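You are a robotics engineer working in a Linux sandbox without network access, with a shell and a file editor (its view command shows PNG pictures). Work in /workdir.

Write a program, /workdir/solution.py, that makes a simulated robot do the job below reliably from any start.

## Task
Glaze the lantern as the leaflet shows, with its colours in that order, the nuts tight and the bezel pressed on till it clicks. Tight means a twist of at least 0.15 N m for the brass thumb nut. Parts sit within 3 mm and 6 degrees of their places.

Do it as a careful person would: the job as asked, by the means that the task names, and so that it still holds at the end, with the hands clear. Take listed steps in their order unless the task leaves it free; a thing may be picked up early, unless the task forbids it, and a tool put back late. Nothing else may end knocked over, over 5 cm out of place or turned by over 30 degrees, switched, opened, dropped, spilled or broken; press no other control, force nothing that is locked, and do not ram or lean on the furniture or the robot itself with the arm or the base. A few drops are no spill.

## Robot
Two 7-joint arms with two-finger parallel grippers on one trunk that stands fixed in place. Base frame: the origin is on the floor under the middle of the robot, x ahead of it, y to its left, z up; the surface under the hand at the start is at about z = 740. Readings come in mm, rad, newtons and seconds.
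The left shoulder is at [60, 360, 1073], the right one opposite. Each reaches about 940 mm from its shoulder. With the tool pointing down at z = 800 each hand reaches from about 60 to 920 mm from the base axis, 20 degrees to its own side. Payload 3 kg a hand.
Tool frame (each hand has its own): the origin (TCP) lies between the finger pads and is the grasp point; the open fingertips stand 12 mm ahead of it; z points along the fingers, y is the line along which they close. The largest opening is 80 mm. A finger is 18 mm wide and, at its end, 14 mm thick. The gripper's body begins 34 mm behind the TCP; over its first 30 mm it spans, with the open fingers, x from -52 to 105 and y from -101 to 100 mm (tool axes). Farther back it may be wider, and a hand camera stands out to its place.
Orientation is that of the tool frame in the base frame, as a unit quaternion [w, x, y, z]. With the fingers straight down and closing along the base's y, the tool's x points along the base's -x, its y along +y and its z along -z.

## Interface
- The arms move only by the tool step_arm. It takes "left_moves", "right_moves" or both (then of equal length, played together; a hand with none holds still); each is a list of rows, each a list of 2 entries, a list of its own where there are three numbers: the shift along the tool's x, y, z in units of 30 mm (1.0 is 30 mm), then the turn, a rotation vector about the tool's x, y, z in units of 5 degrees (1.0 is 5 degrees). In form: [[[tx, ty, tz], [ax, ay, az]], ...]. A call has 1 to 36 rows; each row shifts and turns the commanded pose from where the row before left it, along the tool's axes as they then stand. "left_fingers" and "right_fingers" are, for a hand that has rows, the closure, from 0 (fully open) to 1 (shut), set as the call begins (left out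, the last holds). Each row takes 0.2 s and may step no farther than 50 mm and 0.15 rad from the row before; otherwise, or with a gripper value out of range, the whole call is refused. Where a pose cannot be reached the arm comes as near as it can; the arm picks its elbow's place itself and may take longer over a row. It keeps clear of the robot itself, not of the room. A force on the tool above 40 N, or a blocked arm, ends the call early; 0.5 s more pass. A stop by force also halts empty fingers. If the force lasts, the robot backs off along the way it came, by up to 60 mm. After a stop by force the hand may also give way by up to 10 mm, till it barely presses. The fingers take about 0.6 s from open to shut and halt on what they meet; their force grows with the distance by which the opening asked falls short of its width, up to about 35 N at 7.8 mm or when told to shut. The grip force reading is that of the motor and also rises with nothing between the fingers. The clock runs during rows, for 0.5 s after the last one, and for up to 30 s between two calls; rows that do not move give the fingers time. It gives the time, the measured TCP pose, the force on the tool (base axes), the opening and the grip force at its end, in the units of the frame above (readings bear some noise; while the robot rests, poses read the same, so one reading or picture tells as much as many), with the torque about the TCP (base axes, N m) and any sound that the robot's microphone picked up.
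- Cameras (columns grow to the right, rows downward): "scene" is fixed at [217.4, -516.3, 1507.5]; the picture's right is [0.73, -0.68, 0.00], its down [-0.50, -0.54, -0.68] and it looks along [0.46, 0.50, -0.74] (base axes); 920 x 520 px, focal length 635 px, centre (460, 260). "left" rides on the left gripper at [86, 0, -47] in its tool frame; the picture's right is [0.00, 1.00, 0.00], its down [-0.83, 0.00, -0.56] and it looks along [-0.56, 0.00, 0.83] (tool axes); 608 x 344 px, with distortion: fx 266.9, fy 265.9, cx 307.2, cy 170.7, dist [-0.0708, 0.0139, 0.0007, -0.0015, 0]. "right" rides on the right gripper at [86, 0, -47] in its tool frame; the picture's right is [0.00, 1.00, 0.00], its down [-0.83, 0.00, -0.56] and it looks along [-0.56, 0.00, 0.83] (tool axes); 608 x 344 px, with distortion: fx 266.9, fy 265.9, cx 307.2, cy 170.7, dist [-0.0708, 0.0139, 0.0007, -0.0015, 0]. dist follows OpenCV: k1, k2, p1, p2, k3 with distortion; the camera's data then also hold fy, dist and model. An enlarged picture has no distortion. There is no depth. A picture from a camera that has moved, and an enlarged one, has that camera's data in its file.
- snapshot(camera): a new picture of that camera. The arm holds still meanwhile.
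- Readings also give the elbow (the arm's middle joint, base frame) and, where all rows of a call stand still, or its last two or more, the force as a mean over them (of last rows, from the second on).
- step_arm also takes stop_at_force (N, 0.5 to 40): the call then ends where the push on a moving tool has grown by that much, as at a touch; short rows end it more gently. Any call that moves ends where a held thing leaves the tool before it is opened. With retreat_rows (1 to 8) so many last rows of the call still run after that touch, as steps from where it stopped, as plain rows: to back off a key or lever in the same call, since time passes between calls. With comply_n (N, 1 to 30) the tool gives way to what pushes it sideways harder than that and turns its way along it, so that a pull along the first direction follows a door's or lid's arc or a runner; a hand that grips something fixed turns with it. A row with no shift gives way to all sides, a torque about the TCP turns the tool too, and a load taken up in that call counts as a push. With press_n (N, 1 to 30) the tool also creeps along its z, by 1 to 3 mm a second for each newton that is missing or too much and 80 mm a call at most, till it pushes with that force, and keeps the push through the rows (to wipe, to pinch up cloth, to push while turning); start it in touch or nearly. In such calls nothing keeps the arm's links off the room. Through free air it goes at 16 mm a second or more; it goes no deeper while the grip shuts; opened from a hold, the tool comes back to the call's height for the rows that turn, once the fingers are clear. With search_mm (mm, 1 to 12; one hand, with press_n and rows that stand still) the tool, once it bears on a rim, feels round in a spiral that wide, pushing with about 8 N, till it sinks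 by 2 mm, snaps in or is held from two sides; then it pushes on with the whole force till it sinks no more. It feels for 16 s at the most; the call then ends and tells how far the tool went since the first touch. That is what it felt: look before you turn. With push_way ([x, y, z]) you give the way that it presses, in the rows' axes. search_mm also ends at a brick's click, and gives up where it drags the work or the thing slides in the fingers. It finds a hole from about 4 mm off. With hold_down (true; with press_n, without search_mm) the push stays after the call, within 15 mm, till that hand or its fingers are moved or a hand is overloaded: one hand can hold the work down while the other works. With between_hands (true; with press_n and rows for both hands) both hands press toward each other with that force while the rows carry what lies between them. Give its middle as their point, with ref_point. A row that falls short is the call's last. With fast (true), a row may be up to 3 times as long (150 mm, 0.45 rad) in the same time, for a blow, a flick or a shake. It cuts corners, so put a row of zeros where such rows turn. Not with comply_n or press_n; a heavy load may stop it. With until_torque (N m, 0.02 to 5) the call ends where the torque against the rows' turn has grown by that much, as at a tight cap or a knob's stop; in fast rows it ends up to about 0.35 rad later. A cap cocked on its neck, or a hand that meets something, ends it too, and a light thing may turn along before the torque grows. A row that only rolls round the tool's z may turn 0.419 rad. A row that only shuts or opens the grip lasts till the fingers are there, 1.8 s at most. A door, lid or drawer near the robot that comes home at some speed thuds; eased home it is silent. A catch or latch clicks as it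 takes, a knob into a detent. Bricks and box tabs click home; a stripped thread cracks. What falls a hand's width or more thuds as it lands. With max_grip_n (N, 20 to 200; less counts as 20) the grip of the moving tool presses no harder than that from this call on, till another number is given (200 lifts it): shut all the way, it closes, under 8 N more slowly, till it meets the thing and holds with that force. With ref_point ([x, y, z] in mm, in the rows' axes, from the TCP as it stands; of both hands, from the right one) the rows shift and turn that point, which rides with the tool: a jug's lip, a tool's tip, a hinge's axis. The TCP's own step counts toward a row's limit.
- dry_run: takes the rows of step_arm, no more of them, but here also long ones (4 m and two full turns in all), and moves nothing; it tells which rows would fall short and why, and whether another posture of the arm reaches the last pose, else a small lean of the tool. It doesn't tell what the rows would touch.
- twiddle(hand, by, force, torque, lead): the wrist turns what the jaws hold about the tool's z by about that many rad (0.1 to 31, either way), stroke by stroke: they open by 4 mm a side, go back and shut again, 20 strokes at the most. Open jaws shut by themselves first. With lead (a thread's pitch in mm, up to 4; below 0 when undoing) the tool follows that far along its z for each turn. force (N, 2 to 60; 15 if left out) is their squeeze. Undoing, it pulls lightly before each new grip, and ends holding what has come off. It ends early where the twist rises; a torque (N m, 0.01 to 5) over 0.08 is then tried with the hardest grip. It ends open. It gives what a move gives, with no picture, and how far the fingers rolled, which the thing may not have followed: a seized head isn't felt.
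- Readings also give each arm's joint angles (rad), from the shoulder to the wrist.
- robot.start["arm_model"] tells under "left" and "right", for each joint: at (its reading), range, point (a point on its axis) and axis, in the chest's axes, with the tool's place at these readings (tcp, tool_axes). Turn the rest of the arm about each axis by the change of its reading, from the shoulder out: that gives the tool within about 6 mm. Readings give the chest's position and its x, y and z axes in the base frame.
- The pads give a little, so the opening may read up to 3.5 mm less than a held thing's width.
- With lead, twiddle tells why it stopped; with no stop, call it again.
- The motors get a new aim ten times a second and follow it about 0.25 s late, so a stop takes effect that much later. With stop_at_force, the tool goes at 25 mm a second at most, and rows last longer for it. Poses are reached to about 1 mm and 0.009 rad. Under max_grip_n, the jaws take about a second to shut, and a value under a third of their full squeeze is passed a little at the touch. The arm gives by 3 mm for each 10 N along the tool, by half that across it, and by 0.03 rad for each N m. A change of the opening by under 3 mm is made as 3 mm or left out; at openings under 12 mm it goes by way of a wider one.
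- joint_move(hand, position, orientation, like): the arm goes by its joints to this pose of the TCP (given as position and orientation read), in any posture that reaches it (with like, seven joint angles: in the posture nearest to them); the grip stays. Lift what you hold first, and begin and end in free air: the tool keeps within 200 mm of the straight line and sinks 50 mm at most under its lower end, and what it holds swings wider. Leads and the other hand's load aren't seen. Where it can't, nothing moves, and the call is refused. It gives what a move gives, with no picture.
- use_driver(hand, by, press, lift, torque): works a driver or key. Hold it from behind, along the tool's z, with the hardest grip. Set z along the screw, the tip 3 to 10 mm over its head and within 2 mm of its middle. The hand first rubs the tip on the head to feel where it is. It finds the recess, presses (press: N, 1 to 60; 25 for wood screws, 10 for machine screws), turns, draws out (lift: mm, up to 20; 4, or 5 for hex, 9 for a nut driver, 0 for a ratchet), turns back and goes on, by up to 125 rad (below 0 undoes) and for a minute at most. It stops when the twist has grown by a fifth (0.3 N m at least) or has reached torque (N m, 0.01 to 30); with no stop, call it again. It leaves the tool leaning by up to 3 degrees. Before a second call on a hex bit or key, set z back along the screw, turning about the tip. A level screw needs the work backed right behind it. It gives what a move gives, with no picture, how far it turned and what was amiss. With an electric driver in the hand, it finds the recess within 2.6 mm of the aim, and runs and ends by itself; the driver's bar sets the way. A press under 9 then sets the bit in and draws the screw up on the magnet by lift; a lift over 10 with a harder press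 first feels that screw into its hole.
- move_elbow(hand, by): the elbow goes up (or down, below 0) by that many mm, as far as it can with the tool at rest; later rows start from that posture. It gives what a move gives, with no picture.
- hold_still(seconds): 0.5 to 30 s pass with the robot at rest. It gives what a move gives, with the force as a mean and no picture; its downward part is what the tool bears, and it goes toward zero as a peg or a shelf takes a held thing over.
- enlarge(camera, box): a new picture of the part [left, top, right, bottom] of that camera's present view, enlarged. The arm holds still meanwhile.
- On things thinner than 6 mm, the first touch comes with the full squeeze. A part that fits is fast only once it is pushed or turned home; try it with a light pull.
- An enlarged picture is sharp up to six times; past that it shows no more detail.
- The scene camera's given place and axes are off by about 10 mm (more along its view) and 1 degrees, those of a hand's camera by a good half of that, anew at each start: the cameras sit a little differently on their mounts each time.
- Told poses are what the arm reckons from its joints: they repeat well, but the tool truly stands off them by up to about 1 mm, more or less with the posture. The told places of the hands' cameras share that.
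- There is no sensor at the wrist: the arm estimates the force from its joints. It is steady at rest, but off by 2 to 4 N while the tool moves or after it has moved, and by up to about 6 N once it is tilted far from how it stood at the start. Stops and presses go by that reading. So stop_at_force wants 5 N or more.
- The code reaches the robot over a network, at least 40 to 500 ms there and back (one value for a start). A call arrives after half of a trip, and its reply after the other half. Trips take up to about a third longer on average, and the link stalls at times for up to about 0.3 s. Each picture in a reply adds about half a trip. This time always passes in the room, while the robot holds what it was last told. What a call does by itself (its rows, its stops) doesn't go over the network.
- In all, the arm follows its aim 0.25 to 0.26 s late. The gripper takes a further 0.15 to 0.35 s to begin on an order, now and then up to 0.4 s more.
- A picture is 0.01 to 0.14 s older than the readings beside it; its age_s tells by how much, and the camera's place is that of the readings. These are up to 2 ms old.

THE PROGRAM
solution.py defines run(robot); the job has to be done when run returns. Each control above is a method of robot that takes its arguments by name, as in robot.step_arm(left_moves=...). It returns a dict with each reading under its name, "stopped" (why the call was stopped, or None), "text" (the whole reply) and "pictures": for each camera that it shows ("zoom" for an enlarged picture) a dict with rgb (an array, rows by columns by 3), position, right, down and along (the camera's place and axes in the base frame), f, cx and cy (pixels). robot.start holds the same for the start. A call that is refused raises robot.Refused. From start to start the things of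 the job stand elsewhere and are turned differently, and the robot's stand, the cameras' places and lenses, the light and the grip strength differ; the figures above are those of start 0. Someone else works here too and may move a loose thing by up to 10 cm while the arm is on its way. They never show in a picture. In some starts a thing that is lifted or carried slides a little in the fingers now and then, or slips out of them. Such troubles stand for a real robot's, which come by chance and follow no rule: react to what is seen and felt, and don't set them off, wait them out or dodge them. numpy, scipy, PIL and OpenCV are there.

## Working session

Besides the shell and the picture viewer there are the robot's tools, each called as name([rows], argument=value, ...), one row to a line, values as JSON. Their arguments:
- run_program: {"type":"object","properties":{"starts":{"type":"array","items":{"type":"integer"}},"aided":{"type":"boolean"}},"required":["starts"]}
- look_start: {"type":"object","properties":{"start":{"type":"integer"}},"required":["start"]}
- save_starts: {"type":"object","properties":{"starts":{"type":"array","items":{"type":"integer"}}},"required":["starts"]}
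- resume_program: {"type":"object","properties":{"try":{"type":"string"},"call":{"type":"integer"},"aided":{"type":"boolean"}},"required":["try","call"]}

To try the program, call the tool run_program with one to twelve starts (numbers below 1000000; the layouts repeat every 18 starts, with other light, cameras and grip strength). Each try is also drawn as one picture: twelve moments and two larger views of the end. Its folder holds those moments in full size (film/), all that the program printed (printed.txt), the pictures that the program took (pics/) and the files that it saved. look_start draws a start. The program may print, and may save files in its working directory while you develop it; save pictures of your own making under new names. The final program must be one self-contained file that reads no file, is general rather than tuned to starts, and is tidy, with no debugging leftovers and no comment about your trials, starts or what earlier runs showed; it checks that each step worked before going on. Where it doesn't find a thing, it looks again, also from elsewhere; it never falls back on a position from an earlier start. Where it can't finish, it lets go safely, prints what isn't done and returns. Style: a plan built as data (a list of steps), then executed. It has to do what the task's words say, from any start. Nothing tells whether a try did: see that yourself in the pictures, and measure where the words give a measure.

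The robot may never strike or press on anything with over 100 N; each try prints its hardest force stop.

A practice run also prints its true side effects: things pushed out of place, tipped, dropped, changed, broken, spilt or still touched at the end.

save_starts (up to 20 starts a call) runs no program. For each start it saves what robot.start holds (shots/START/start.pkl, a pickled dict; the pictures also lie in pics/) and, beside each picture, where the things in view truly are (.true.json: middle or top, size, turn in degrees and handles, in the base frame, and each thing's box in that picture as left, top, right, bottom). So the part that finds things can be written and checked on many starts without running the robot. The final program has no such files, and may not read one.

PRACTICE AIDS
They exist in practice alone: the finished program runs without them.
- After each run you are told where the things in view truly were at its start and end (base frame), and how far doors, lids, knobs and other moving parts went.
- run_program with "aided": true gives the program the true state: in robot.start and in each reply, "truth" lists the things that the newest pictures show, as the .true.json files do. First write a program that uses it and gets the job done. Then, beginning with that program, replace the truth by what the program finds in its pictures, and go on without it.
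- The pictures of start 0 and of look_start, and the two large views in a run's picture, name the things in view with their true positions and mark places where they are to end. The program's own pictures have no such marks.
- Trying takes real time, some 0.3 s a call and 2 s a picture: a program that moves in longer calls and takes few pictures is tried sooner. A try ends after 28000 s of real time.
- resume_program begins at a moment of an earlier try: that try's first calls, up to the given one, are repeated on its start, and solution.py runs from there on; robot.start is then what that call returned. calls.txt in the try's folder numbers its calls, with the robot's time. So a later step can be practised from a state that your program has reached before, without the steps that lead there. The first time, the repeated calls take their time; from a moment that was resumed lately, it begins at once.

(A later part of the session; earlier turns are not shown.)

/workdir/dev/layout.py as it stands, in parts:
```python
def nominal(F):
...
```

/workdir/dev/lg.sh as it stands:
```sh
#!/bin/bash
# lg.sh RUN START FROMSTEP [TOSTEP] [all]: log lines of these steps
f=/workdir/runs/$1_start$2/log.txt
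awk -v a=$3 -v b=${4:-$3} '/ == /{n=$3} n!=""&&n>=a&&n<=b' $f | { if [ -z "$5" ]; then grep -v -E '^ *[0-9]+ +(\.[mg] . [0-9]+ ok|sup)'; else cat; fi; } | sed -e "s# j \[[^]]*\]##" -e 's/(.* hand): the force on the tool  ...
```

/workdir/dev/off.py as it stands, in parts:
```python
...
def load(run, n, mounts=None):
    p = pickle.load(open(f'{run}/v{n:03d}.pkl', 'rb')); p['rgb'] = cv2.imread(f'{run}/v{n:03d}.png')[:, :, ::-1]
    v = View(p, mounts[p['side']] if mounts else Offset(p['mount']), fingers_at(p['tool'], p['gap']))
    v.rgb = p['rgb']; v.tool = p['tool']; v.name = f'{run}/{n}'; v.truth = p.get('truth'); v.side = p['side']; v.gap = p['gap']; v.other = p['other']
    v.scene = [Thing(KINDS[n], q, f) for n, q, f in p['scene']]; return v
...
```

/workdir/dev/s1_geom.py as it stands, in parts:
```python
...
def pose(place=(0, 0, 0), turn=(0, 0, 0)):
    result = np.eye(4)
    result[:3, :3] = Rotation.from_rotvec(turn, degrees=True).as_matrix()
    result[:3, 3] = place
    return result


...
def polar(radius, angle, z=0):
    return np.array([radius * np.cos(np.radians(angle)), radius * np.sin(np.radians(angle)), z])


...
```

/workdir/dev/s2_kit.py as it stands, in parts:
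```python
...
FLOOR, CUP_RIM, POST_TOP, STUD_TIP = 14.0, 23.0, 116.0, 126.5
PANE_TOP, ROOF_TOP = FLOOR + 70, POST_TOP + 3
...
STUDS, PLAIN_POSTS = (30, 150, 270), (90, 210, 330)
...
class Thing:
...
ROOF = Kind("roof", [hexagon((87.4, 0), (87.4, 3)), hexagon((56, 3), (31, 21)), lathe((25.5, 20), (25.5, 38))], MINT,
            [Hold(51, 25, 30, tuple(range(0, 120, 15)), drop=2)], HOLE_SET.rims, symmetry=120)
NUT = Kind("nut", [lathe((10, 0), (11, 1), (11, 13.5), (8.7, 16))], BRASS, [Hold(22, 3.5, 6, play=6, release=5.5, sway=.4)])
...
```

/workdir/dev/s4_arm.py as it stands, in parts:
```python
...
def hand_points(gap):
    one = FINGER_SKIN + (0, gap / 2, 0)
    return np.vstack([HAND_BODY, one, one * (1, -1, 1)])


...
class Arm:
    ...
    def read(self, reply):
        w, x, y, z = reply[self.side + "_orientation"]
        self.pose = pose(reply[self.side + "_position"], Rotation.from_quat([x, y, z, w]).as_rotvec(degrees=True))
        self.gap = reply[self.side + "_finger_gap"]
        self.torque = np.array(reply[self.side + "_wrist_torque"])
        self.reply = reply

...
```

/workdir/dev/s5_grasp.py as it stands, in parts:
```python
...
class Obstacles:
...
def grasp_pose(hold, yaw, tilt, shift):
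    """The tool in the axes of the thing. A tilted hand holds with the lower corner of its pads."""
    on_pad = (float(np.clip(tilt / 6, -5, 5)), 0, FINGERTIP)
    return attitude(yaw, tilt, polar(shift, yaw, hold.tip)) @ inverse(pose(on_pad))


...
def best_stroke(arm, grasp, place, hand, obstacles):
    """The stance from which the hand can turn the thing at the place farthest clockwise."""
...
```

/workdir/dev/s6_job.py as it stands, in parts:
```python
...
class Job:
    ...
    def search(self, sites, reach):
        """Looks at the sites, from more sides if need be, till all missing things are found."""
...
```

```bash
cd /workdir; cat > dev/st2.py <<'E'
import re,glob,sys
# per start: slide in the fingers seen at the first hover of each pick, and losses
for f in sorted(sum((glob.glob(f'/workdir/runs/{r}_start*/log.txt') for r in sys.argv[1:]),[])):
    out=[]; first=False
    for l in open(f):
        if ' == ' in l: name=l.split()[3][:2]; first=True
        elif ' hover ' in l:
            z=float(re.search(r' d \[(\S+) (\S+) (\S+)',l)[3])
            if first: out.append(name+(f'({z:.0f})' if abs(z)>1.8 else ''))
            elif abs(z)>1.8: out[-1]+=f'({z:.0f})'
            first=False
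        elif 'LOST' in l: out.append('*'+name+':'+l.split()[-1].upper())
    print(f.split('/')[-2],' '.join(out))
E
python3 dev/st2.py 015 018 019; dev/lg.sh 019 25 1 1 all | sed -n '1,22p' | cut -c1-150;  dev/lg.sh 019 23 0 0 all | sed -n '1,12p' | cut -c1-150
```

```text
015_start0 ca ch or gr(2) bl(-10) or gr bl fr fr(4)
015_start11 ca ch or gr bl(-5) or gr(2) bl fr fr(5)
015_start12 ca *ch:WAS ch(-4) or gr bl or gr bl fr(5)(-7)(5)(-6)
015_start13 ca ch or gr bl or gr bl(-3) fr(6)
015_start3 ca ch or gr(-7) bl or gr bl fr fr fr fr(6)(2)
015_start5 ca ch or gr bl or gr bl fr fr fr fr(-4)
015_start6 ca ch or gr bl or gr bl fr fr(4)
015_start8 ca ch or gr bl or gr bl fr(5)
018_start0 ca ch or gr(2) bl or gr bl(-6) fr fr fr fr fr fr ro *nu:WAS *nu:OUT *nu:FINGERS *nu:FINGERS *nu:FINGERS
018_start11 ca
018_start12 *ca:FINGERS ca ch or gr bl or gr bl fr(-6) fr fr(-3) fr(2) fr fr ro nu *nu:FINGERS nu
018_start13 ca ch or
018_start3 ca ch or gr(2) bl or gr bl(-6) fr fr fr fr fr fr(-2) ro nu nu(-2) nu(-5)(5) ro be
018_start5 ca ch or gr bl or gr(-7) bl fr fr fr fr(2) fr fr ro *nu:FINGERS nu nu *nu:FINGERS nu *nu:FINGERS nu(4) *nu:FINGERS *nu:FINGERS *nu:WAS
018_start6 ca ch or gr bl or gr bl fr fr(-2) fr fr fr fr ro nu
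018_start8 ca ch or gr bl or gr bl fr fr fr fr fr fr ro nu nu nu ro be
019_start18 ca ch ro nu nu
019_start20 ca ch ro nu
019_start22 ca ch ro nu nu nu ro be
019_start23 *ca:FINGERS ca ch ro nu nu
019_start25 ca *ch:OUT ch ro nu
019_start26 ca *ch:WAS ch ro nu
019_start27 ca ch ro *nu:FINGERS nu nu(-2) nu ro be
019_start29 ca ch ro(-4) nu
019_start30 ca ch ro nu
019_start31 ca ch ro(-5) nu nu
019_start32 ca ch ro nu nu *nu:FINGERS *nu:OUT *nu:WAS *nu:OUT
019_start49 ca ch ro *nu:NUT nu *nu:FINGERS *nu:OUT
 128 == 1 chimney -0 left cost 7 w51 tilt 25 drop 0.0 stroke 0 from [72 278] call 53 wall 562
 132 .m l 9 ok [840.8 181.0 922.4] y-60 e [-0.6 0.2 -1.0] 0.3 F [-0 1 -1] Tz -0.14 gap 68.8 
 132 sup chimney [23] 0.55
 134 .m l 2 ok [841.9 182.0 874.6] y-60 e [0.2 -0.1 -0.3] 0.1 F [0 0 -1] Tz 0.05 gap 68.8 
 136 .F l 5 ok [841.8 182.4 852.2] y-60 e [0.1 0.3 -0.7] 0.2 F [-0 1 -1] Tz -0.04 gap 68.8 
 137 .g l 1 ok [841.8 182.2 852.3] y-60 e [0.1 0.1 -0.6] 0.3 F [1 1 -1] Tz -0.11 gap 50.4 
 139 .m l 3 ok [841.7 182.0 872.2] y-60 e [0.0 -0.1 -0.7] 0.3 F [-1 1 -4] Tz -0.07 gap 50.4 
 139 pick d [0.3 1.3 -0.5 0.0 -0.0 0.0] true-est [-0.4 -0.9 -1.3]
 140 HEARD ['heard: thud']
 140 .m l 13 NO [827.5 126.7 993.6] y-60 e [58.1 224.4 23.2] 0.4 F [-1 -0 -0] Tz -0.04 gap 14.8 row 5 (left hand): the held thing left the tool; the c
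 140 LOST the chimney slipped out
 142 .g l 1 ok [827.1 126.3 993.5] y-60 e [-0.4 -0.4 -0.1] 0.1 F [1 0 -1] Tz -0.10 gap 27.0 
 145 .m r 13 ok [599.3 -560.1 1029.6] y-0 e [-0.7 -0.1 -0.2] 0.5 F [-0 2 5] Tz -0.02 gap 0.0 
 149 .m l 15 ok [748.3 130.1 1013.5] y27 e [-0.2 -1.1 0.0] 0.1 F [1 1 -2] Tz 0.07 gap 0.0 
 151 .m l 8 ok [743.8 220.8 1013.4] y-23 e [-0.2 -0.1 -0.1] 0.1 F [-1 1 -1] Tz 0.05 gap 0.0 
 154 .m l 8 ok [810.4 282.2 1013.2] y-73 e [0.6 0.2 -0.3] 0.2 F [-0 1 -1] Tz 0.06 gap 0.0 
 154 found chimney wall 598 [88 294]-0/0.91/0.43
 154 == 1 chimney -0 left cost 7 w51 tilt 25 drop 0.0 stroke 0 from [88 294] call 68 wall 598
 158 .m l 6 ok [857.4 196.0 923.8] y-60 e [-0.3 -0.1 0.2] 0.2 F [-1 1 -1] Tz 0.17 gap 69.1 
 158 sup chimney [27] 0.56
 159 .m l 2 ok [858.5 196.1 875.0] y-60 e [0.3 -0.6 0.1] 0.2 F [-0 1 -2] Tz 0.07 gap 69.1 
 161 .F l 5 ok [858.4 196.2 853.0] y-60 e [0.2 -0.5 0.1] 0.2 F [0 1 -1] Tz 0.01 gap 69.1 
 70 == 0 candle -0 right cost 11 w36 tilt 15 drop 3.3 stroke 0 from [-21 300] call 38 wall 494
 105 .m r 19 ok [748.0 100.4 904.5] y30 e [0.3 0.1 0.3] 0.2 F [0 -1 -1] Tz 0.09 gap 53.5 
 105 sup candle [18] 0.75
 106 .m r 2 ok [749.7 101.2 855.3] y30 e [0.2 0.3 -0.0] 0.2 F [-0 -1 -2] Tz -0.01 gap 53.5 
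 108 .F r 5 ok [749.9 100.7 834.0] y30 e [0.4 -0.2 0.7] 0.2 F [-1 -1 -1] Tz 0.04 gap 53.5 
 109 .g r 1 ok [749.9 100.7 834.1] y30 e [0.4 -0.2 0.8] 0.2 F [-1 -1 -1] Tz 0.03 gap 34.6 
 111 .m r 3 NO [749.3 100.7 853.6] y30 e [-0.2 -0.2 0.3] 0.2 F [-1 -0 -1] Tz -0.04 gap 5.2 row 3 (right hand): the held thing left the tool; the comma
 111 pick d [1.8 0.6 -0.8 -0.0 -0.0 -0.0] true-est [-0.2 -1.3 -0.8]
 111 LOST the candle is not in the fingers
 112 .g r 1 ok [749.2 100.8 853.5] y30 e [-0.1 0.1 -0.1] 0.0 F [-1 -0 -1] Tz -0.03 gap 17.1 
 117 .m r 22 ok [600.1 -560.7 1029.3] y0 e [0.1 -0.7 -0.8] 0.3 F [-1 -0 -0] Tz -0.04 gap 17.1 
 121 .m l 15 ok [651.9 65.9 1013.8] y19 e [-0.4 -0.5 -0.1] 0.4 F [0 -1 1] Tz 0.02 gap 0.0 
```

```bash
cd /workdir; dev/lg.sh 019 32 4 4 all | grep -v -E 'sup (nut|frame)|elbow' | awk 'NR<16 || $1>765' | cut -c1-140 | head -75; grep -h 'force on the tool' runs/019_start27/log.txt | grep -v '\.F' | cut -c1-200
```

```text
 426 == 4 nut -0 right cost 43 w22 tilt -45 drop 0.0 stroke 115 from [-151 53] call 226 wall 1525
 438 .m l 13 ok [598.2 559.9 1030.6] y0 e [-1.8 -0.1 1.0] 0.5 F [0 -0 -2] Tz 0.18 gap 0.0 
 446 .m r 34 ok [616.7 2.9 847.7] y-135 e [-0.1 1.0 0.1] 0.1 F [2 -0 -1] Tz 0.18 gap 33.7 
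 448 .m r 2 ok [617.2 0.9 799.7] y-135 e [0.0 0.8 0.1] 0.2 F [1 -0 2] Tz 0.34 gap 33.7 
 450 .F r 5 ok [617.7 0.0 778.0] y-135 e [0.5 -0.1 0.4] 0.2 F [0 -0 1] Tz 0.20 gap 33.7 
 451 .g r 1 ok [617.7 -0.3 777.0] y-135 e [0.5 -0.4 -0.6] 0.3 F [0 -0 1] Tz 0.11 gap 20.7 
 452 .m r 3 ok [617.1 -0.0 797.0] y-135 e [-0.1 -0.1 -0.6] 0.3 F [1 -1 -2] Tz 0.07 gap 20.7 
 452 pick d [0.4 -1.8 0.0 -0.0 0.0 -0.0] 
 455 .m r 9 ok [707.1 -16.1 918.2] y-140 e [0.1 0.1 0.6] 0.2 F [2 1 0] Tz 0.27 gap 20.7 
 458 .m l 13 ok [634.4 188.0 1046.1] y-60 e [-0.7 -1.0 -1.2] 0.3 F [-2 -1 -3] Tz 0.27 gap 0.0 
 458 hover v46 sup 0.44 d [1.3 0.8 -1.2 -0.0 -0.0 0.0] base d [-2.1 -0.5 -0.1 -0.1] at [769.7 -47.8 759.5 0.4] 
 460 .m r 1 ok [705.5 -15.4 908.5] y-140 e [0.1 -0.4 -0.1] 0.2 F [1 -1 0] Tz 0.32 gap 20.7 
 462 .F r 5 ok [705.7 -14.9 903.2] y-140 e [0.3 0.1 2.1] 0.2 F [1 0 5] Tz 0.17 gap 20.7 
 465 .m r 20 ok [706.0 -9.8 902.3] y134 e [-1.6 -1.0 0.6] 29.1 F [1 -2 3] Tz 0.16 gap 20.7 
 467 .m r 4 ok [704.4 -11.3 905.8] y163 e [-1.6 -1.5 -0.5] 29.0 F [0 -1 -1] Tz 0.13 gap 21.1 
 766 .m r 6 NO [711.0 -6.6 902.2] y-134 e [-0.8 -5.4 0.1] 6.4 F [1 0 1] Tz 0.17 gap 27.2 row 6 (right hand): the force on the tool passed it
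 767 .g r 1 ok [709.3 -5.0 902.0] y-133 e [-1.7 1.6 -0.2] 0.5 F [-3 0 2] Tz 0.27 gap 20.1 
 770 .T r 16 ok [709.9 10.0 901.3] y131 e [-4.5 2.9 -0.8] 26.5 F [-2 1 -0] Tz 0.15 gap 20.1 
 771 .g r 1 ok [709.9 9.9 901.3] y131 e [-4.5 2.8 -0.8] 26.5 F [1 -4 -0] Tz 0.15 gap 27.2 
 774 .m r 6 ok [712.9 -0.5 904.0] y-113 e [0.4 0.2 1.9] 26.7 F [-3 1 4] Tz 0.10 gap 26.9 
 775 .g r 1 ok [714.5 -1.7 904.0] y-114 e [1.6 -1.2 0.0] 0.8 F [-2 0 4] Tz 0.06 gap 20.4 
 779 .T r 18 ok [713.4 8.3 903.6] y127 e [-1.7 0.7 1.5] 22.5 F [1 0 7] Tz 0.07 gap 20.4 
 781 .g r 1 ok [713.4 8.3 903.5] y127 e [-1.7 0.7 1.4] 22.3 F [2 -3 1] Tz 0.08 gap 27.5 
 783 .m r 6 ok [711.1 -4.1 903.0] y-118 e [-1.8 -4.5 0.9] 21.8 F [-15 -8 7] Tz -0.26 gap 25.8 
 784 .g r 1 NO [713.8 -7.3 907.6] y-118 e [2.7 -3.2 4.6] 0.6 F [-11 -15 16] Tz 0.30 gap 0.0 
 784 LOST the nut is not in the fingers
 786 .g r 1 ok [714.3 -7.1 907.8] y-118 e [0.5 0.2 0.2] 0.0 F [2 -2 2] Tz 0.34 gap 11.9 
 789 .m l 13 NO [602.2 570.5 1029.5] y-0 e [2.2 10.5 -0.1] 0.8 F [-1 -1 -0] Tz 0.09 gap 0.0 
 790 .m l 2 ok [600.4 559.4 1030.1] y-0 e [0.4 -0.6 0.5] 0.3 F [-0 -1 -1] Tz 0.10 gap 0.0 
 798 .m r 40 NO [615.6 12.6 1000.3] y8 e [10.1 3.5 -13.0] 20.4 F [1 -2 -2] Tz -0.03 gap 0.0 
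 801 .m r 5 ok [605.5 9.1 1013.1] y-12 e [0.0 -0.0 -0.2] 0.3 F [1 -0 0] Tz 0.10 gap 0.0 
 803 .m r 8 ok [625.6 -77.4 1013.8] y38 e [0.3 0.3 0.5] 0.2 F [1 -1 -0] Tz 0.08 gap 0.0 
 805 .m r 8 ok [704.1 -119.0 1012.9] y88 e [-0.5 -0.7 -0.4] 0.3 F [0 -1 -0] Tz 0.04 gap 0.0 
 805 found [] wall 3057
 809 .m r 11 ok [605.9 -36.3 1014.2] y13 e [0.1 0.2 0.9] 0.2 F [1 -1 2] Tz -0.02 gap 0.0 
 813 .m r 16 ok [773.4 -96.3 1013.2] y128 e [0.2 -0.1 -0.1] 0.4 F [0 -1 1] Tz 0.16 gap 0.0 
 813 found nut wall 3068 [-161 92]-0/0.70/0.24
 813 == 4 nut -0 left cost 42 w22 tilt -40 drop 0.0 stroke 80 from [-161 92] call 399 wall 3075
 825 .m r 18 ok [599.1 -560.2 1030.5] y-0 e [-0.9 -0.2 0.9] 0.3 F [1 -1 -0] Tz 0.04 gap 0.0 
 831 .m l 25 ok [604.4 42.9 845.1] y-120 e [-0.5 0.2 -1.5] 0.2 F [3 2 -1] Tz 0.03 gap 34.0 
 832 .m l 2 ok [605.2 46.3 799.2] y-120 e [0.5 0.5 0.6] 0.2 F [2 2 0] Tz 0.20 gap 34.0 
 834 .F l 5 ok [605.1 46.1 776.4] y-120 e [0.4 0.3 -0.2] 0.2 F [2 2 0] Tz 0.10 gap 34.0 
 835 .g l 1 ok [607.1 45.3 776.9] y-120 e [2.4 -0.5 0.3] 0.4 F [8 0 -1] Tz 0.00 gap 20.7 
 836 .m l 3 NO [606.7 45.5 780.4] y-120 e [2.0 -0.3 -16.2] 0.4 F [5 -0 -2] Tz 0.00 gap 20.7 row 3 (left hand): the force on the tool passed 
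 836 pick d [-0.2 3.2 -0.0 -0.0 -0.0 0.0] 
 838 .m l 10 NO [705.6 -13.6 924.9] y-140 e [0.6 -0.3 8.4] 0.7 F [1 3 12] Tz 0.12 gap 2.4 
 838 LOST the nut slipped out
 840 .g l 1 ok [705.8 -13.4 925.0] y-140 e [0.2 0.2 0.1] 0.0 F [2 2 -1] Tz 0.00 gap 14.3 
 846 .m l 26 NO [503.8 31.8 1006.8] y11 e [-0.4 1.6 -6.6] 0.8 F [-0 0 -1] Tz 0.07 gap 0.0 
 847 .m l 2 ok [504.0 29.9 1013.4] y10 e [-0.2 -0.3 0.0] 0.5 F [-0 0 -1] Tz 0.10 gap 0.0 
 849 .m l 8 ok [526.4 115.7 1013.0] y-40 e [0.3 0.1 -0.4] 0.5 F [0 -0 -0] Tz 0.05 gap 0.0 
 852 .m l 8 ok [606.4 153.1 1013.0] y-89 e [0.7 -0.6 -0.4] 0.3 F [-1 0 -1] Tz 0.06 gap 0.0 
 852 found nut wall 3132 [-163 95]0/0.74/0.42
 852 == 4 nut -0 left cost 42 w22 tilt -40 drop 0.0 stroke 80 from [-163 95] call 415 wall 3138
 862 .m l 13 ok [603.4 44.5 847.2] y-120 e [0.2 -0.2 0.6] 0.3 F [2 2 -0] Tz -0.02 gap 34.0 
 862 pick d [0.1 1.7 -0.0 -0.0 0.0 -0.0] 
 862 LOST the nut is not where it was
 864 .g l 1 ok [603.5 44.5 847.3] y-120 e [0.2 -0.1 0.4] 0.4 F [3 3 -0] Tz 0.01 gap 45.9 
 869 .m l 26 ok [501.8 30.8 1013.8] y10 e [-1.0 0.0 0.4] 0.2 F [0 -0 -0] Tz 0.11 gap 0.0 
 872 .m l 8 ok [524.7 115.9 1014.3] y-40 e [-0.1 -0.3 0.9] 0.5 F [0 -1 -0] Tz 0.06 gap 0.0 
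 874 .m l 8 ok [604.7 154.1 1012.9] y-90 e [0.4 -0.1 -0.5] 0.2 F [-0 -1 -1] Tz 0.03 gap 0.0 
 874 found nut wall 3162 [-163 91]-0/0.81/0.46
 874 == 4 nut -0 right cost 36 w22 tilt -35 drop 0.0 stroke 120 from [-163 91] call 424 wall 3169
 885 .m l 13 ok [599.3 560.5 1029.9] y-0 e [-0.7 0.5 0.3] 0.2 F [-0 0 0] Tz 0.09 gap 0.0 
 894 .m r 37 ok [602.1 43.3 846.5] y-135 e [-1.3 0.3 -0.2] 0.4 F [2 0 0] Tz 0.18 gap 34.0 
 895 .m r 2 ok [602.5 46.9 799.2] y-135 e [-0.2 0.9 0.6] 0.1 F [0 0 -1] Tz 0.07 gap 34.0 
 897 .F r 5 ok [602.7 45.5 776.7] y-135 e [-0.0 -0.5 0.1] 0.2 F [2 -0 1] Tz 0.36 gap 34.0 
 898 .g r 1 ok [605.2 42.8 776.8] y-135 e [2.5 -3.2 0.2] 0.5 F [6 -4 -0] Tz 0.18 gap 20.4 
 899 .m r 3 NO [604.6 42.3 780.8] y-136 e [1.9 -3.7 -15.8] 0.8 F [2 -1 -2] Tz -0.04 gap 20.4 row 3 (right hand): the force on the tool passe
 899 pick d [-0.7 3.0 -0.0 -0.0 -0.0 -0.0] 
 900 .m r 10 NO [604.2 42.2 864.7] y-136 e [-100.8 55.6 -52.1] 4.9 F [0 0 0] Tz 0.06 gap 0.0 row 3 (right hand): the held thing left the too
 900 LOST the nut slipped out
 901 .g r 1 ok [604.0 42.8 864.9] y-136 e [-0.2 0.6 0.2] 0.2 F [0 0 0] Tz 0.08 gap 11.9 
 909 .m r 36 ok [600.8 -560.1 1029.8] y0 e [0.8 -0.1 0.2] 0.5 F [0 0 -0] Tz 0.17 gap 11.9 
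 913 .m l 16 ok [501.3 28.5 1013.1] y10 e [-0.9 -0.8 -0.3] 0.3 F [-1 -1 0] Tz -0.09 gap 0.0 
```

View /workdir/runs/019_start32/film.png

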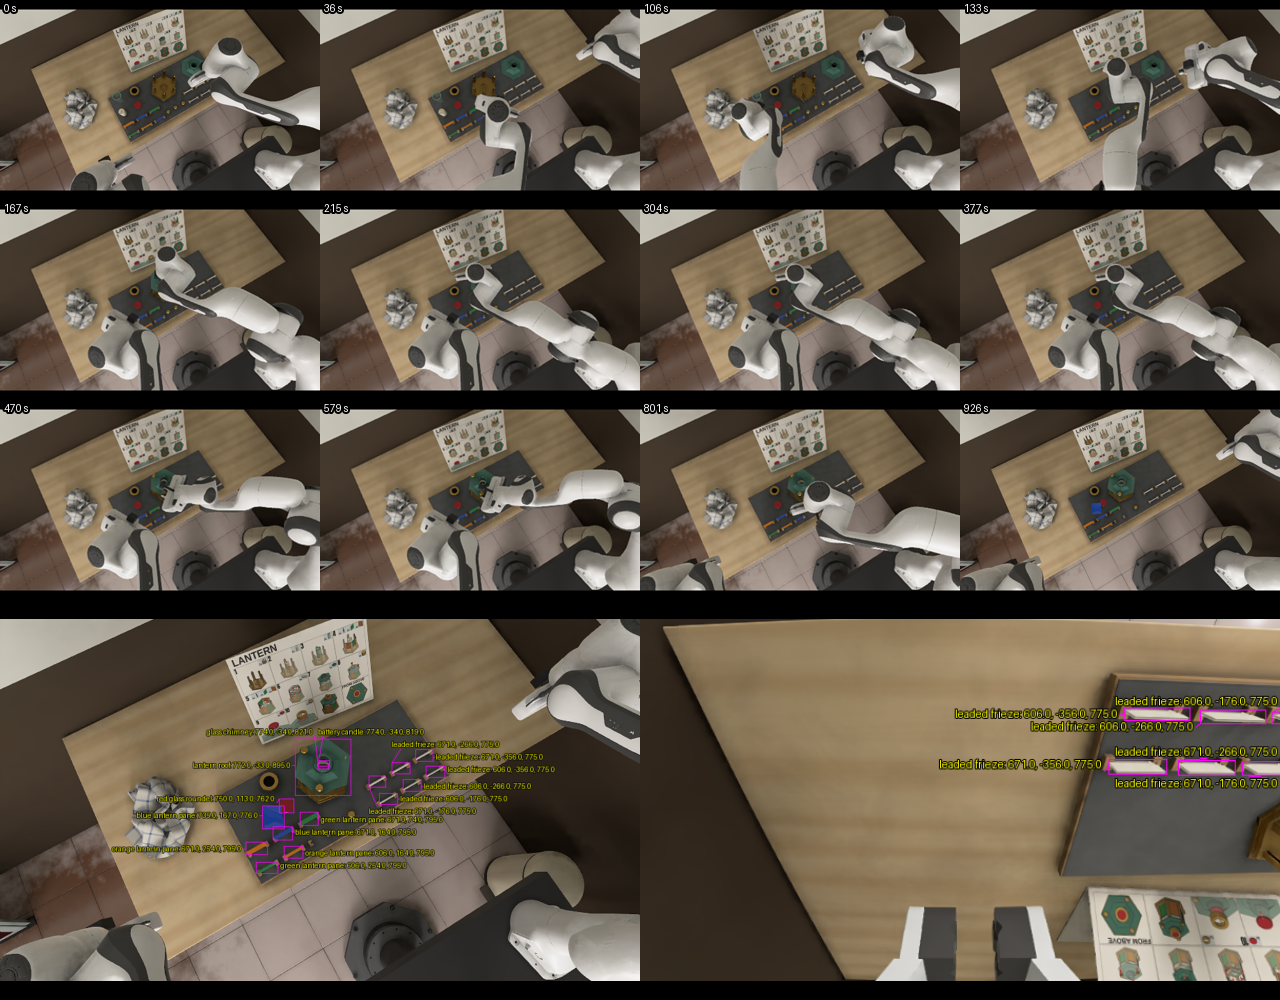

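```bash
cd /workdir
cat > dev/p3.py <<'E'
exec(open('/workdir/dev/off.py').read()); exec(open('/workdir/dev/layout.py').read())
class Rob: start = pickle.load(open('shots/0/start.pkl', 'rb'))
arms = [Arm(Rob, s) for s in ('left', 'right')]
for Fxy in ((770,-250),(770,-150),(770,-100),(770,-50),(772,-47),(787,-67),(784,-71)):
  F=np.array(Fxy+(760.,)); T=nominal(F)[:2]+[Thing(ROOF,pose(F+(0,0,POST_TOP)))]; ob=Obstacles(T); hold=NUT.holds[0]
  for tips,gap in ((10,27.5),(6.5,27.5),(5,27.5)):
    row=''
    for a in STUDS:
        seat=pose(F+polar(70,a,ROOF_TOP+tips-hold.tip)); c=[]
        for arm in arms:
            for tilt in range(0,35,5):
                s=best_stroke(arm,grasp_pose(hold,0,tilt,0),seat,hand_points(gap),ob); c.append((s.cost+.25*tilt,arm.side[0],tilt,s.stroke))
        b=min(c); row+=f' | {b[1]} t{b[2]} s{b[3]} c{b[0]:.0f}'
    print(Fxy,tips,row,flush=True)
E
python3 dev/p3.py; grep -rh -i -B0 -A3 'dry' runs/00*/printed.txt | head -20 | cut -c1-300; grep -l dry_run runs/*/calls.txt
```

```text
(770, -250) 10  | r t5 s110 c21 | r t0 s110 c23 | r t0 s110 c20
(770, -250) 6.5  | r t5 s90 c25 | r t0 s90 c25 | r t0 s90 c24
(770, -250) 5  | r t5 s80 c27 | r t0 s80 c28 | r t10 s90 c26
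(770, -150) 10  | r t20 s110 c25 | l t20 s130 c22 | r t0 s110 c20
(770, -150) 6.5  | r t20 s100 c26 | r t0 s90 c25 | r t0 s90 c23
(770, -150) 5  | r t15 s80 c30 | l t30 s110 c27 | r t10 s90 c26
(770, -100) 10  | r t20 s95 c27 | l t0 s110 c20 | r t0 s110 c19
(770, -100) 6.5  | r t20 s90 c29 | l t0 s90 c24 | r t0 s90 c23
(770, -100) 5  | r t15 s75 c35 | l t10 s90 c26 | r t10 s90 c26
(770, -50) 10  | r t20 s90 c37 | l t0 s110 c20 | r t0 s110 c19
(770, -50) 6.5  | r t20 s90 c37 | l t0 s90 c24 | r t0 s90 c23
(770, -50) 5  | r t15 s60 c48 | l t10 s90 c26 | r t10 s90 c26
(772, -47) 10  | r t20 s80 c39 | l t0 s110 c20 | r t0 s110 c19
(772, -47) 6.5  | r t20 s80 c39 | l t0 s90 c24 | r t0 s90 c23
(772, -47) 5  | r t15 s40 c64 | l t10 s90 c26 | r t10 s90 c26
(787, -67) 10  | r t20 s75 c43 | l t0 s110 c20 | r t0 s110 c19
(787, -67) 6.5  | r t20 s75 c43 | l t0 s90 c24 | r t0 s90 c23
(787, -67) 5  | l t0 s0 cinf | l t10 s90 c26 | r t0 s80 c26
(784, -71) 10  | r t20 s85 c40 | l t0 s110 c20 | r t0 s110 c19
(784, -71) 6.5  | r t20 s85 c40 | l t0 s90 c24 | r t0 s90 c23
(784, -71) 5  | r t15 s35 c72 | l t10 s90 c26 | r t10 s90 c26
runs/005_start0/calls.txt
runs/007_start0/calls.txt
runs/016_start12/calls.txt
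runs/017_start12/calls.txt
```

```bash
cd /workdir/dev; wc -l s*.py trace.py; cat build.sh; cat s0_head.py s1_geom.py s2_kit.py
```

```text
    5 s0_head.py
   98 s1_geom.py
  105 s2_kit.py
  267 s3_see.py
  180 s4_arm.py
  120 s5_grasp.py
  394 s6_job.py
   19 st1.py
   13 st2.py
    4 sub.py
  107 trace.py
 1312 total
#!/bin/bash
# build.sh final | build.sh dev [STOP] [state.pkl]
cd /workdir; cat dev/s[0-9]_*.py > solution.py
if [ "$1" != final ]; then cat dev/trace.py >> solution.py; echo "STOP = ${2:-99}; SKIP = '$SKIP'.split()" >> solution.py
if [ -n "$3" ]; then python3 -c "
import pickle;b=open('$3','rb').read();print('STATE = pickle.loads(%r)'%b);import sys;print('resume at call',pickle.loads(b)['call'],file=sys.stderr)" >> solution.py; else echo "STATE = None" >> solution.py; fi; fi
python3 -c "import solution" && wc -l solution.py
"""Glazes the lantern: candle, chimney, six panes, six friezes, roof, three nuts, roundel and bezel.

The hand cameras find the parts by fitting models to edges. For each step of PLAN a grasp is chosen that fits both
at the part and at its seat; the part is measured over its seat by both cameras, lowered by feel, and checked there.
"""
import itertools
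from dataclasses import dataclass, field

import cv2
import numpy as np
from scipy.ndimage import map_coordinates
from scipy.spatial import ConvexHull
from scipy.spatial.transform import Rotation


class Trouble(Exception):
    """A step could not be done."""


# ---------------------------------------------------------------- geometry
# A pose is a 4 x 4 matrix. Lengths are in mm, angles in degrees.

def pose(place=(0, 0, 0), turn=(0, 0, 0)):
    result = np.eye(4)
    result[:3, :3] = Rotation.from_rotvec(turn, degrees=True).as_matrix()
    result[:3, 3] = place
    return result


def spin(angle):
    return pose(turn=(0, 0, angle))


def shifted(frame, by):
    return pose(by) @ frame


def raised(frame, by):
    return shifted(frame, (0, 0, by))


def inverse(frame):
    return np.linalg.inv(frame)


def carry(frame, points):
    return np.asarray(points) @ frame[:3, :3].T + frame[:3, 3]


def turn_of(frame):
    return Rotation.from_matrix(frame[:3, :3]).as_rotvec(degrees=True)


def heading(frame):
    """The turn about the vertical, read from the y axis."""
    return np.degrees(np.arctan2(-frame[0, 1], frame[1, 1]))


def wrap(angle, period=360):
    return (angle + period / 2) % period - period / 2


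def distance(a, b):
    return np.linalg.norm(a[:3, 3] - b[:3, 3])


def attitude(yaw, tilt=0, place=(0, 0, 0)):
    """A tool pose with the fingers down, then tilted toward the direction yaw."""
    return pose(place, (0, 0, yaw)) @ pose(turn=(0, 180 - tilt, 0))


def polar(radius, angle, z=0):
    return np.array([radius * np.cos(np.radians(angle)), radius * np.sin(np.radians(angle)), z])


def ring(radius, z, corners=36, first=0):
    return np.array([polar(radius, first + 360 * i / corners, z) for i in range(corners)])


def lathe(*profile, corners=36, first=0):
    return np.vstack([ring(radius, z, corners, first) for radius, z in profile])


def block(xs, ys, zs):
    return np.array(list(itertools.product(xs, ys, zs)), float)



class Solid:
    """A convex body."""

    def __init__(self, corners):
        self.corners = corners
        self.planes = np.unique(ConvexHull(corners).equations.round(5), axis=0)

    def crossing(self, origins, directions, margin=0):
        """How far rays run till they enter and leave the body; a ray that misses it enters at infinity."""
        speed = directions @ self.planes[:, :3].T
        speed = np.where(np.abs(speed) < 1e-9, 1e-9, speed)
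        run = (margin - origins @ self.planes[:, :3].T - self.planes[:, 3]) / speed
        enter, leave = np.where(speed < 0, run, -np.inf).max(-1), np.where(speed > 0, run, np.inf).min(-1)
        return np.where(enter < leave, enter, np.inf), leave


# ---------------------------------------------------------------- the kit
# Each thing has its origin in the middle of its underside, z up.

POST_RING, FACE_RING = 70.0, 60.6
FLOOR, CUP_RIM, POST_TOP, STUD_TIP = 14.0, 23.0, 116.0, 126.5
PANE_TOP, ROOF_TOP = FLOOR + 70, POST_TOP + 3
NUT_PERCH = 6
STUDS, PLAIN_POSTS = (30, 150, 270), (90, 210, 330)

# A tint is a mix of red, green and blue in which a thing stands out from what lies behind it.
BRASS, RED, GREEN, BLUE = (.8, 0, -1.3), (1, -1, 0), (-.5, 1, -.5), (-.3, -.7, 1)
MINT, GLASS, WHITE, DARK = (-1.5, 1.5, 0), (-3, 3, 0), (-.2, 0, 1), (0, -1, 0)


@dataclass
class Hold:
    """One way to hold a thing: the fingertips reach down to tip, or at least to highest."""
    width: float
    tip: float
    highest: float
    yaws: tuple = (0,)
    shifts: tuple = (0,)
    drop: float = 6
    play: float = 9
    release: float = 8
    sway: float = 3


@dataclass(eq=False)
class Kind:
    """Shape, look and holds of a thing. Rims are edges within its outline, each with a tint of its own."""
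    name: str
    bodies: list
    tint: tuple = DARK
    holds: list = ()
    rims: list = ()
    symmetry: float = 0
    rests: float = 0

    def __post_init__(self):
        self.solids = [Solid(corners) for corners in self.bodies]


@dataclass(eq=False)
class Thing:
    kind: Kind
    pose: np.ndarray
    fitted: bool = False

    def corners(self):
        return carry(self.pose, np.vstack(self.kind.bodies))

    def middle(self):
        return self.corners().mean(0)


def hexagon(*profile):
    return lathe(*profile, corners=6, first=30)


def plate(name, height, tint, came=0):
    """A pane or a frieze. The dark lead came on the lower edge of a frieze shows as a notch."""
    holds = [Hold(3, height - 14, height - 11, (90,), (0, -6, 6, -12, 12, -18, 18), 25),
             Hold(60, height - 9, height - 7, drop=62, play=6)]
    feet = [block((-1.5, 1.5), (22.4 * way, 30 * way), (0, came + 1)) for way in (-1, 1) if came]
    return Kind(name, [block((-1.5, 1.5), (-30, 30), (came, height)), *feet], tint, holds, symmetry=180)


def posts():
    for angle in STUDS + PLAIN_POSTS:
        foot = polar(POST_RING, angle)
        yield lathe((4.5, FLOOR), (4.5, POST_TOP), corners=12) + foot
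        for side in (120, -120):
            groove = np.vstack([block((0, 10.4), (-3.4, 3.4), (FLOOR,)), block((0, 10.4), (-4.25, 4.25), (POST_TOP,))])
            yield carry(pose(foot, (0, 0, angle + side)), groove)


STUD_SET = Kind("studs", [lathe((3, POST_TOP), (3, STUD_TIP - 1), (2.1, STUD_TIP), corners=12) + polar(POST_RING, angle)
                          for angle in STUDS], BRASS)
HOLE_SET = Kind("holes", [], rims=[(ring(3.5, 3, 12) + polar(POST_RING, angle), DARK) for angle in STUDS])
FRAME = Kind("frame", [hexagon((89.3, 0), (89.3, 7)), hexagon((84, 0), (84, FLOOR)), *posts(), *STUD_SET.bodies],
             BRASS, symmetry=120)
CANDLE = Kind("candle", [lathe((18, 0), (18, 74), (16.5, 75.5))], WHITE, [Hold(36, 60, 64)])
CHIMNEY = Kind("chimney", [lathe((25.5, 0), (25.5, 94.5))], GLASS, [Hold(51, 79, 83)], [(ring(25.5, 94.5), GLASS)])
ORANGE_PANE, GREEN_PANE = plate("orange pane", 70, RED), plate("green pane", 70, GREEN)
BLUE_PANE, FRIEZE = plate("blue pane", 70, BLUE), plate("frieze", 30, WHITE, 4)
ROOF = Kind("roof", [hexagon((87.4, 0), (87.4, 3)), hexagon((56, 3), (31, 21)), lathe((25.5, 20), (25.5, 38))], MINT,
            [Hold(51, 25, 30, tuple(range(0, 120, 15)), drop=2)], HOLE_SET.rims, symmetry=120)
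NUT = Kind("nut", [lathe((10, 0), (11, 1), (11, 13.5), (8.7, 16))], BRASS, [Hold(22, 3.5, 6, play=6, release=5.5, sway=.4)])
ROUNDEL = Kind("roundel", [lathe((22.5, 0), (22.5, 4.3))], RED, [Hold(45, .5, 2, drop=8)], rests=18)
BEZEL = Kind("bezel", [lathe((29.6, 0), (29.6, 19.3))], BRASS, [Hold(59, 5, 10, drop=0, play=8)])
PARTS = {ROOF: 1, ORANGE_PANE: 2, GREEN_PANE: 2, BLUE_PANE: 2, CANDLE: 1, FRIEZE: 6, BEZEL: 1, ROUNDEL: 1, NUT: 3,
         CHIMNEY: 1}

# The board, and the room behind it where the leaflet leans, in the axes of the frame as it first stands.
SURROUNDINGS = Kind("surroundings", [block((-900, 900), (-900, 900), (-300, 0)),
                                     np.vstack([block((126, 400), (-240, 240), (0,)), block((245, 400), (-240, 240), (255,))])])
FINGER = Kind("finger", [block((-9, 9), (0, 14.5), (-5, 12.3)),
                         np.vstack([block((-9, 9), (0, 14.5), (-5,)), block((-11, 11), (0, 26), (-22, -36))])])
HAND = Kind("hand", [np.vstack([block((-19, 19), (-101, 101), (-34,)), block((-32, 32), (-101, 101), (-110,))]),
                     block((-52, -30), (-16, 16), (-81, -45)), block((19, 112), (-12, 12), (-83, -49))])
HOLDER = Kind("holder", [block((-10, 10), (22 * way, 41 * way), (0, 14)) for way in (-1, 1)])
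SHUT_PADS = Kind("pads", [], rims=[(block((9,), (-9.4, 9.4), (-6, 9.6)), DARK)])
```

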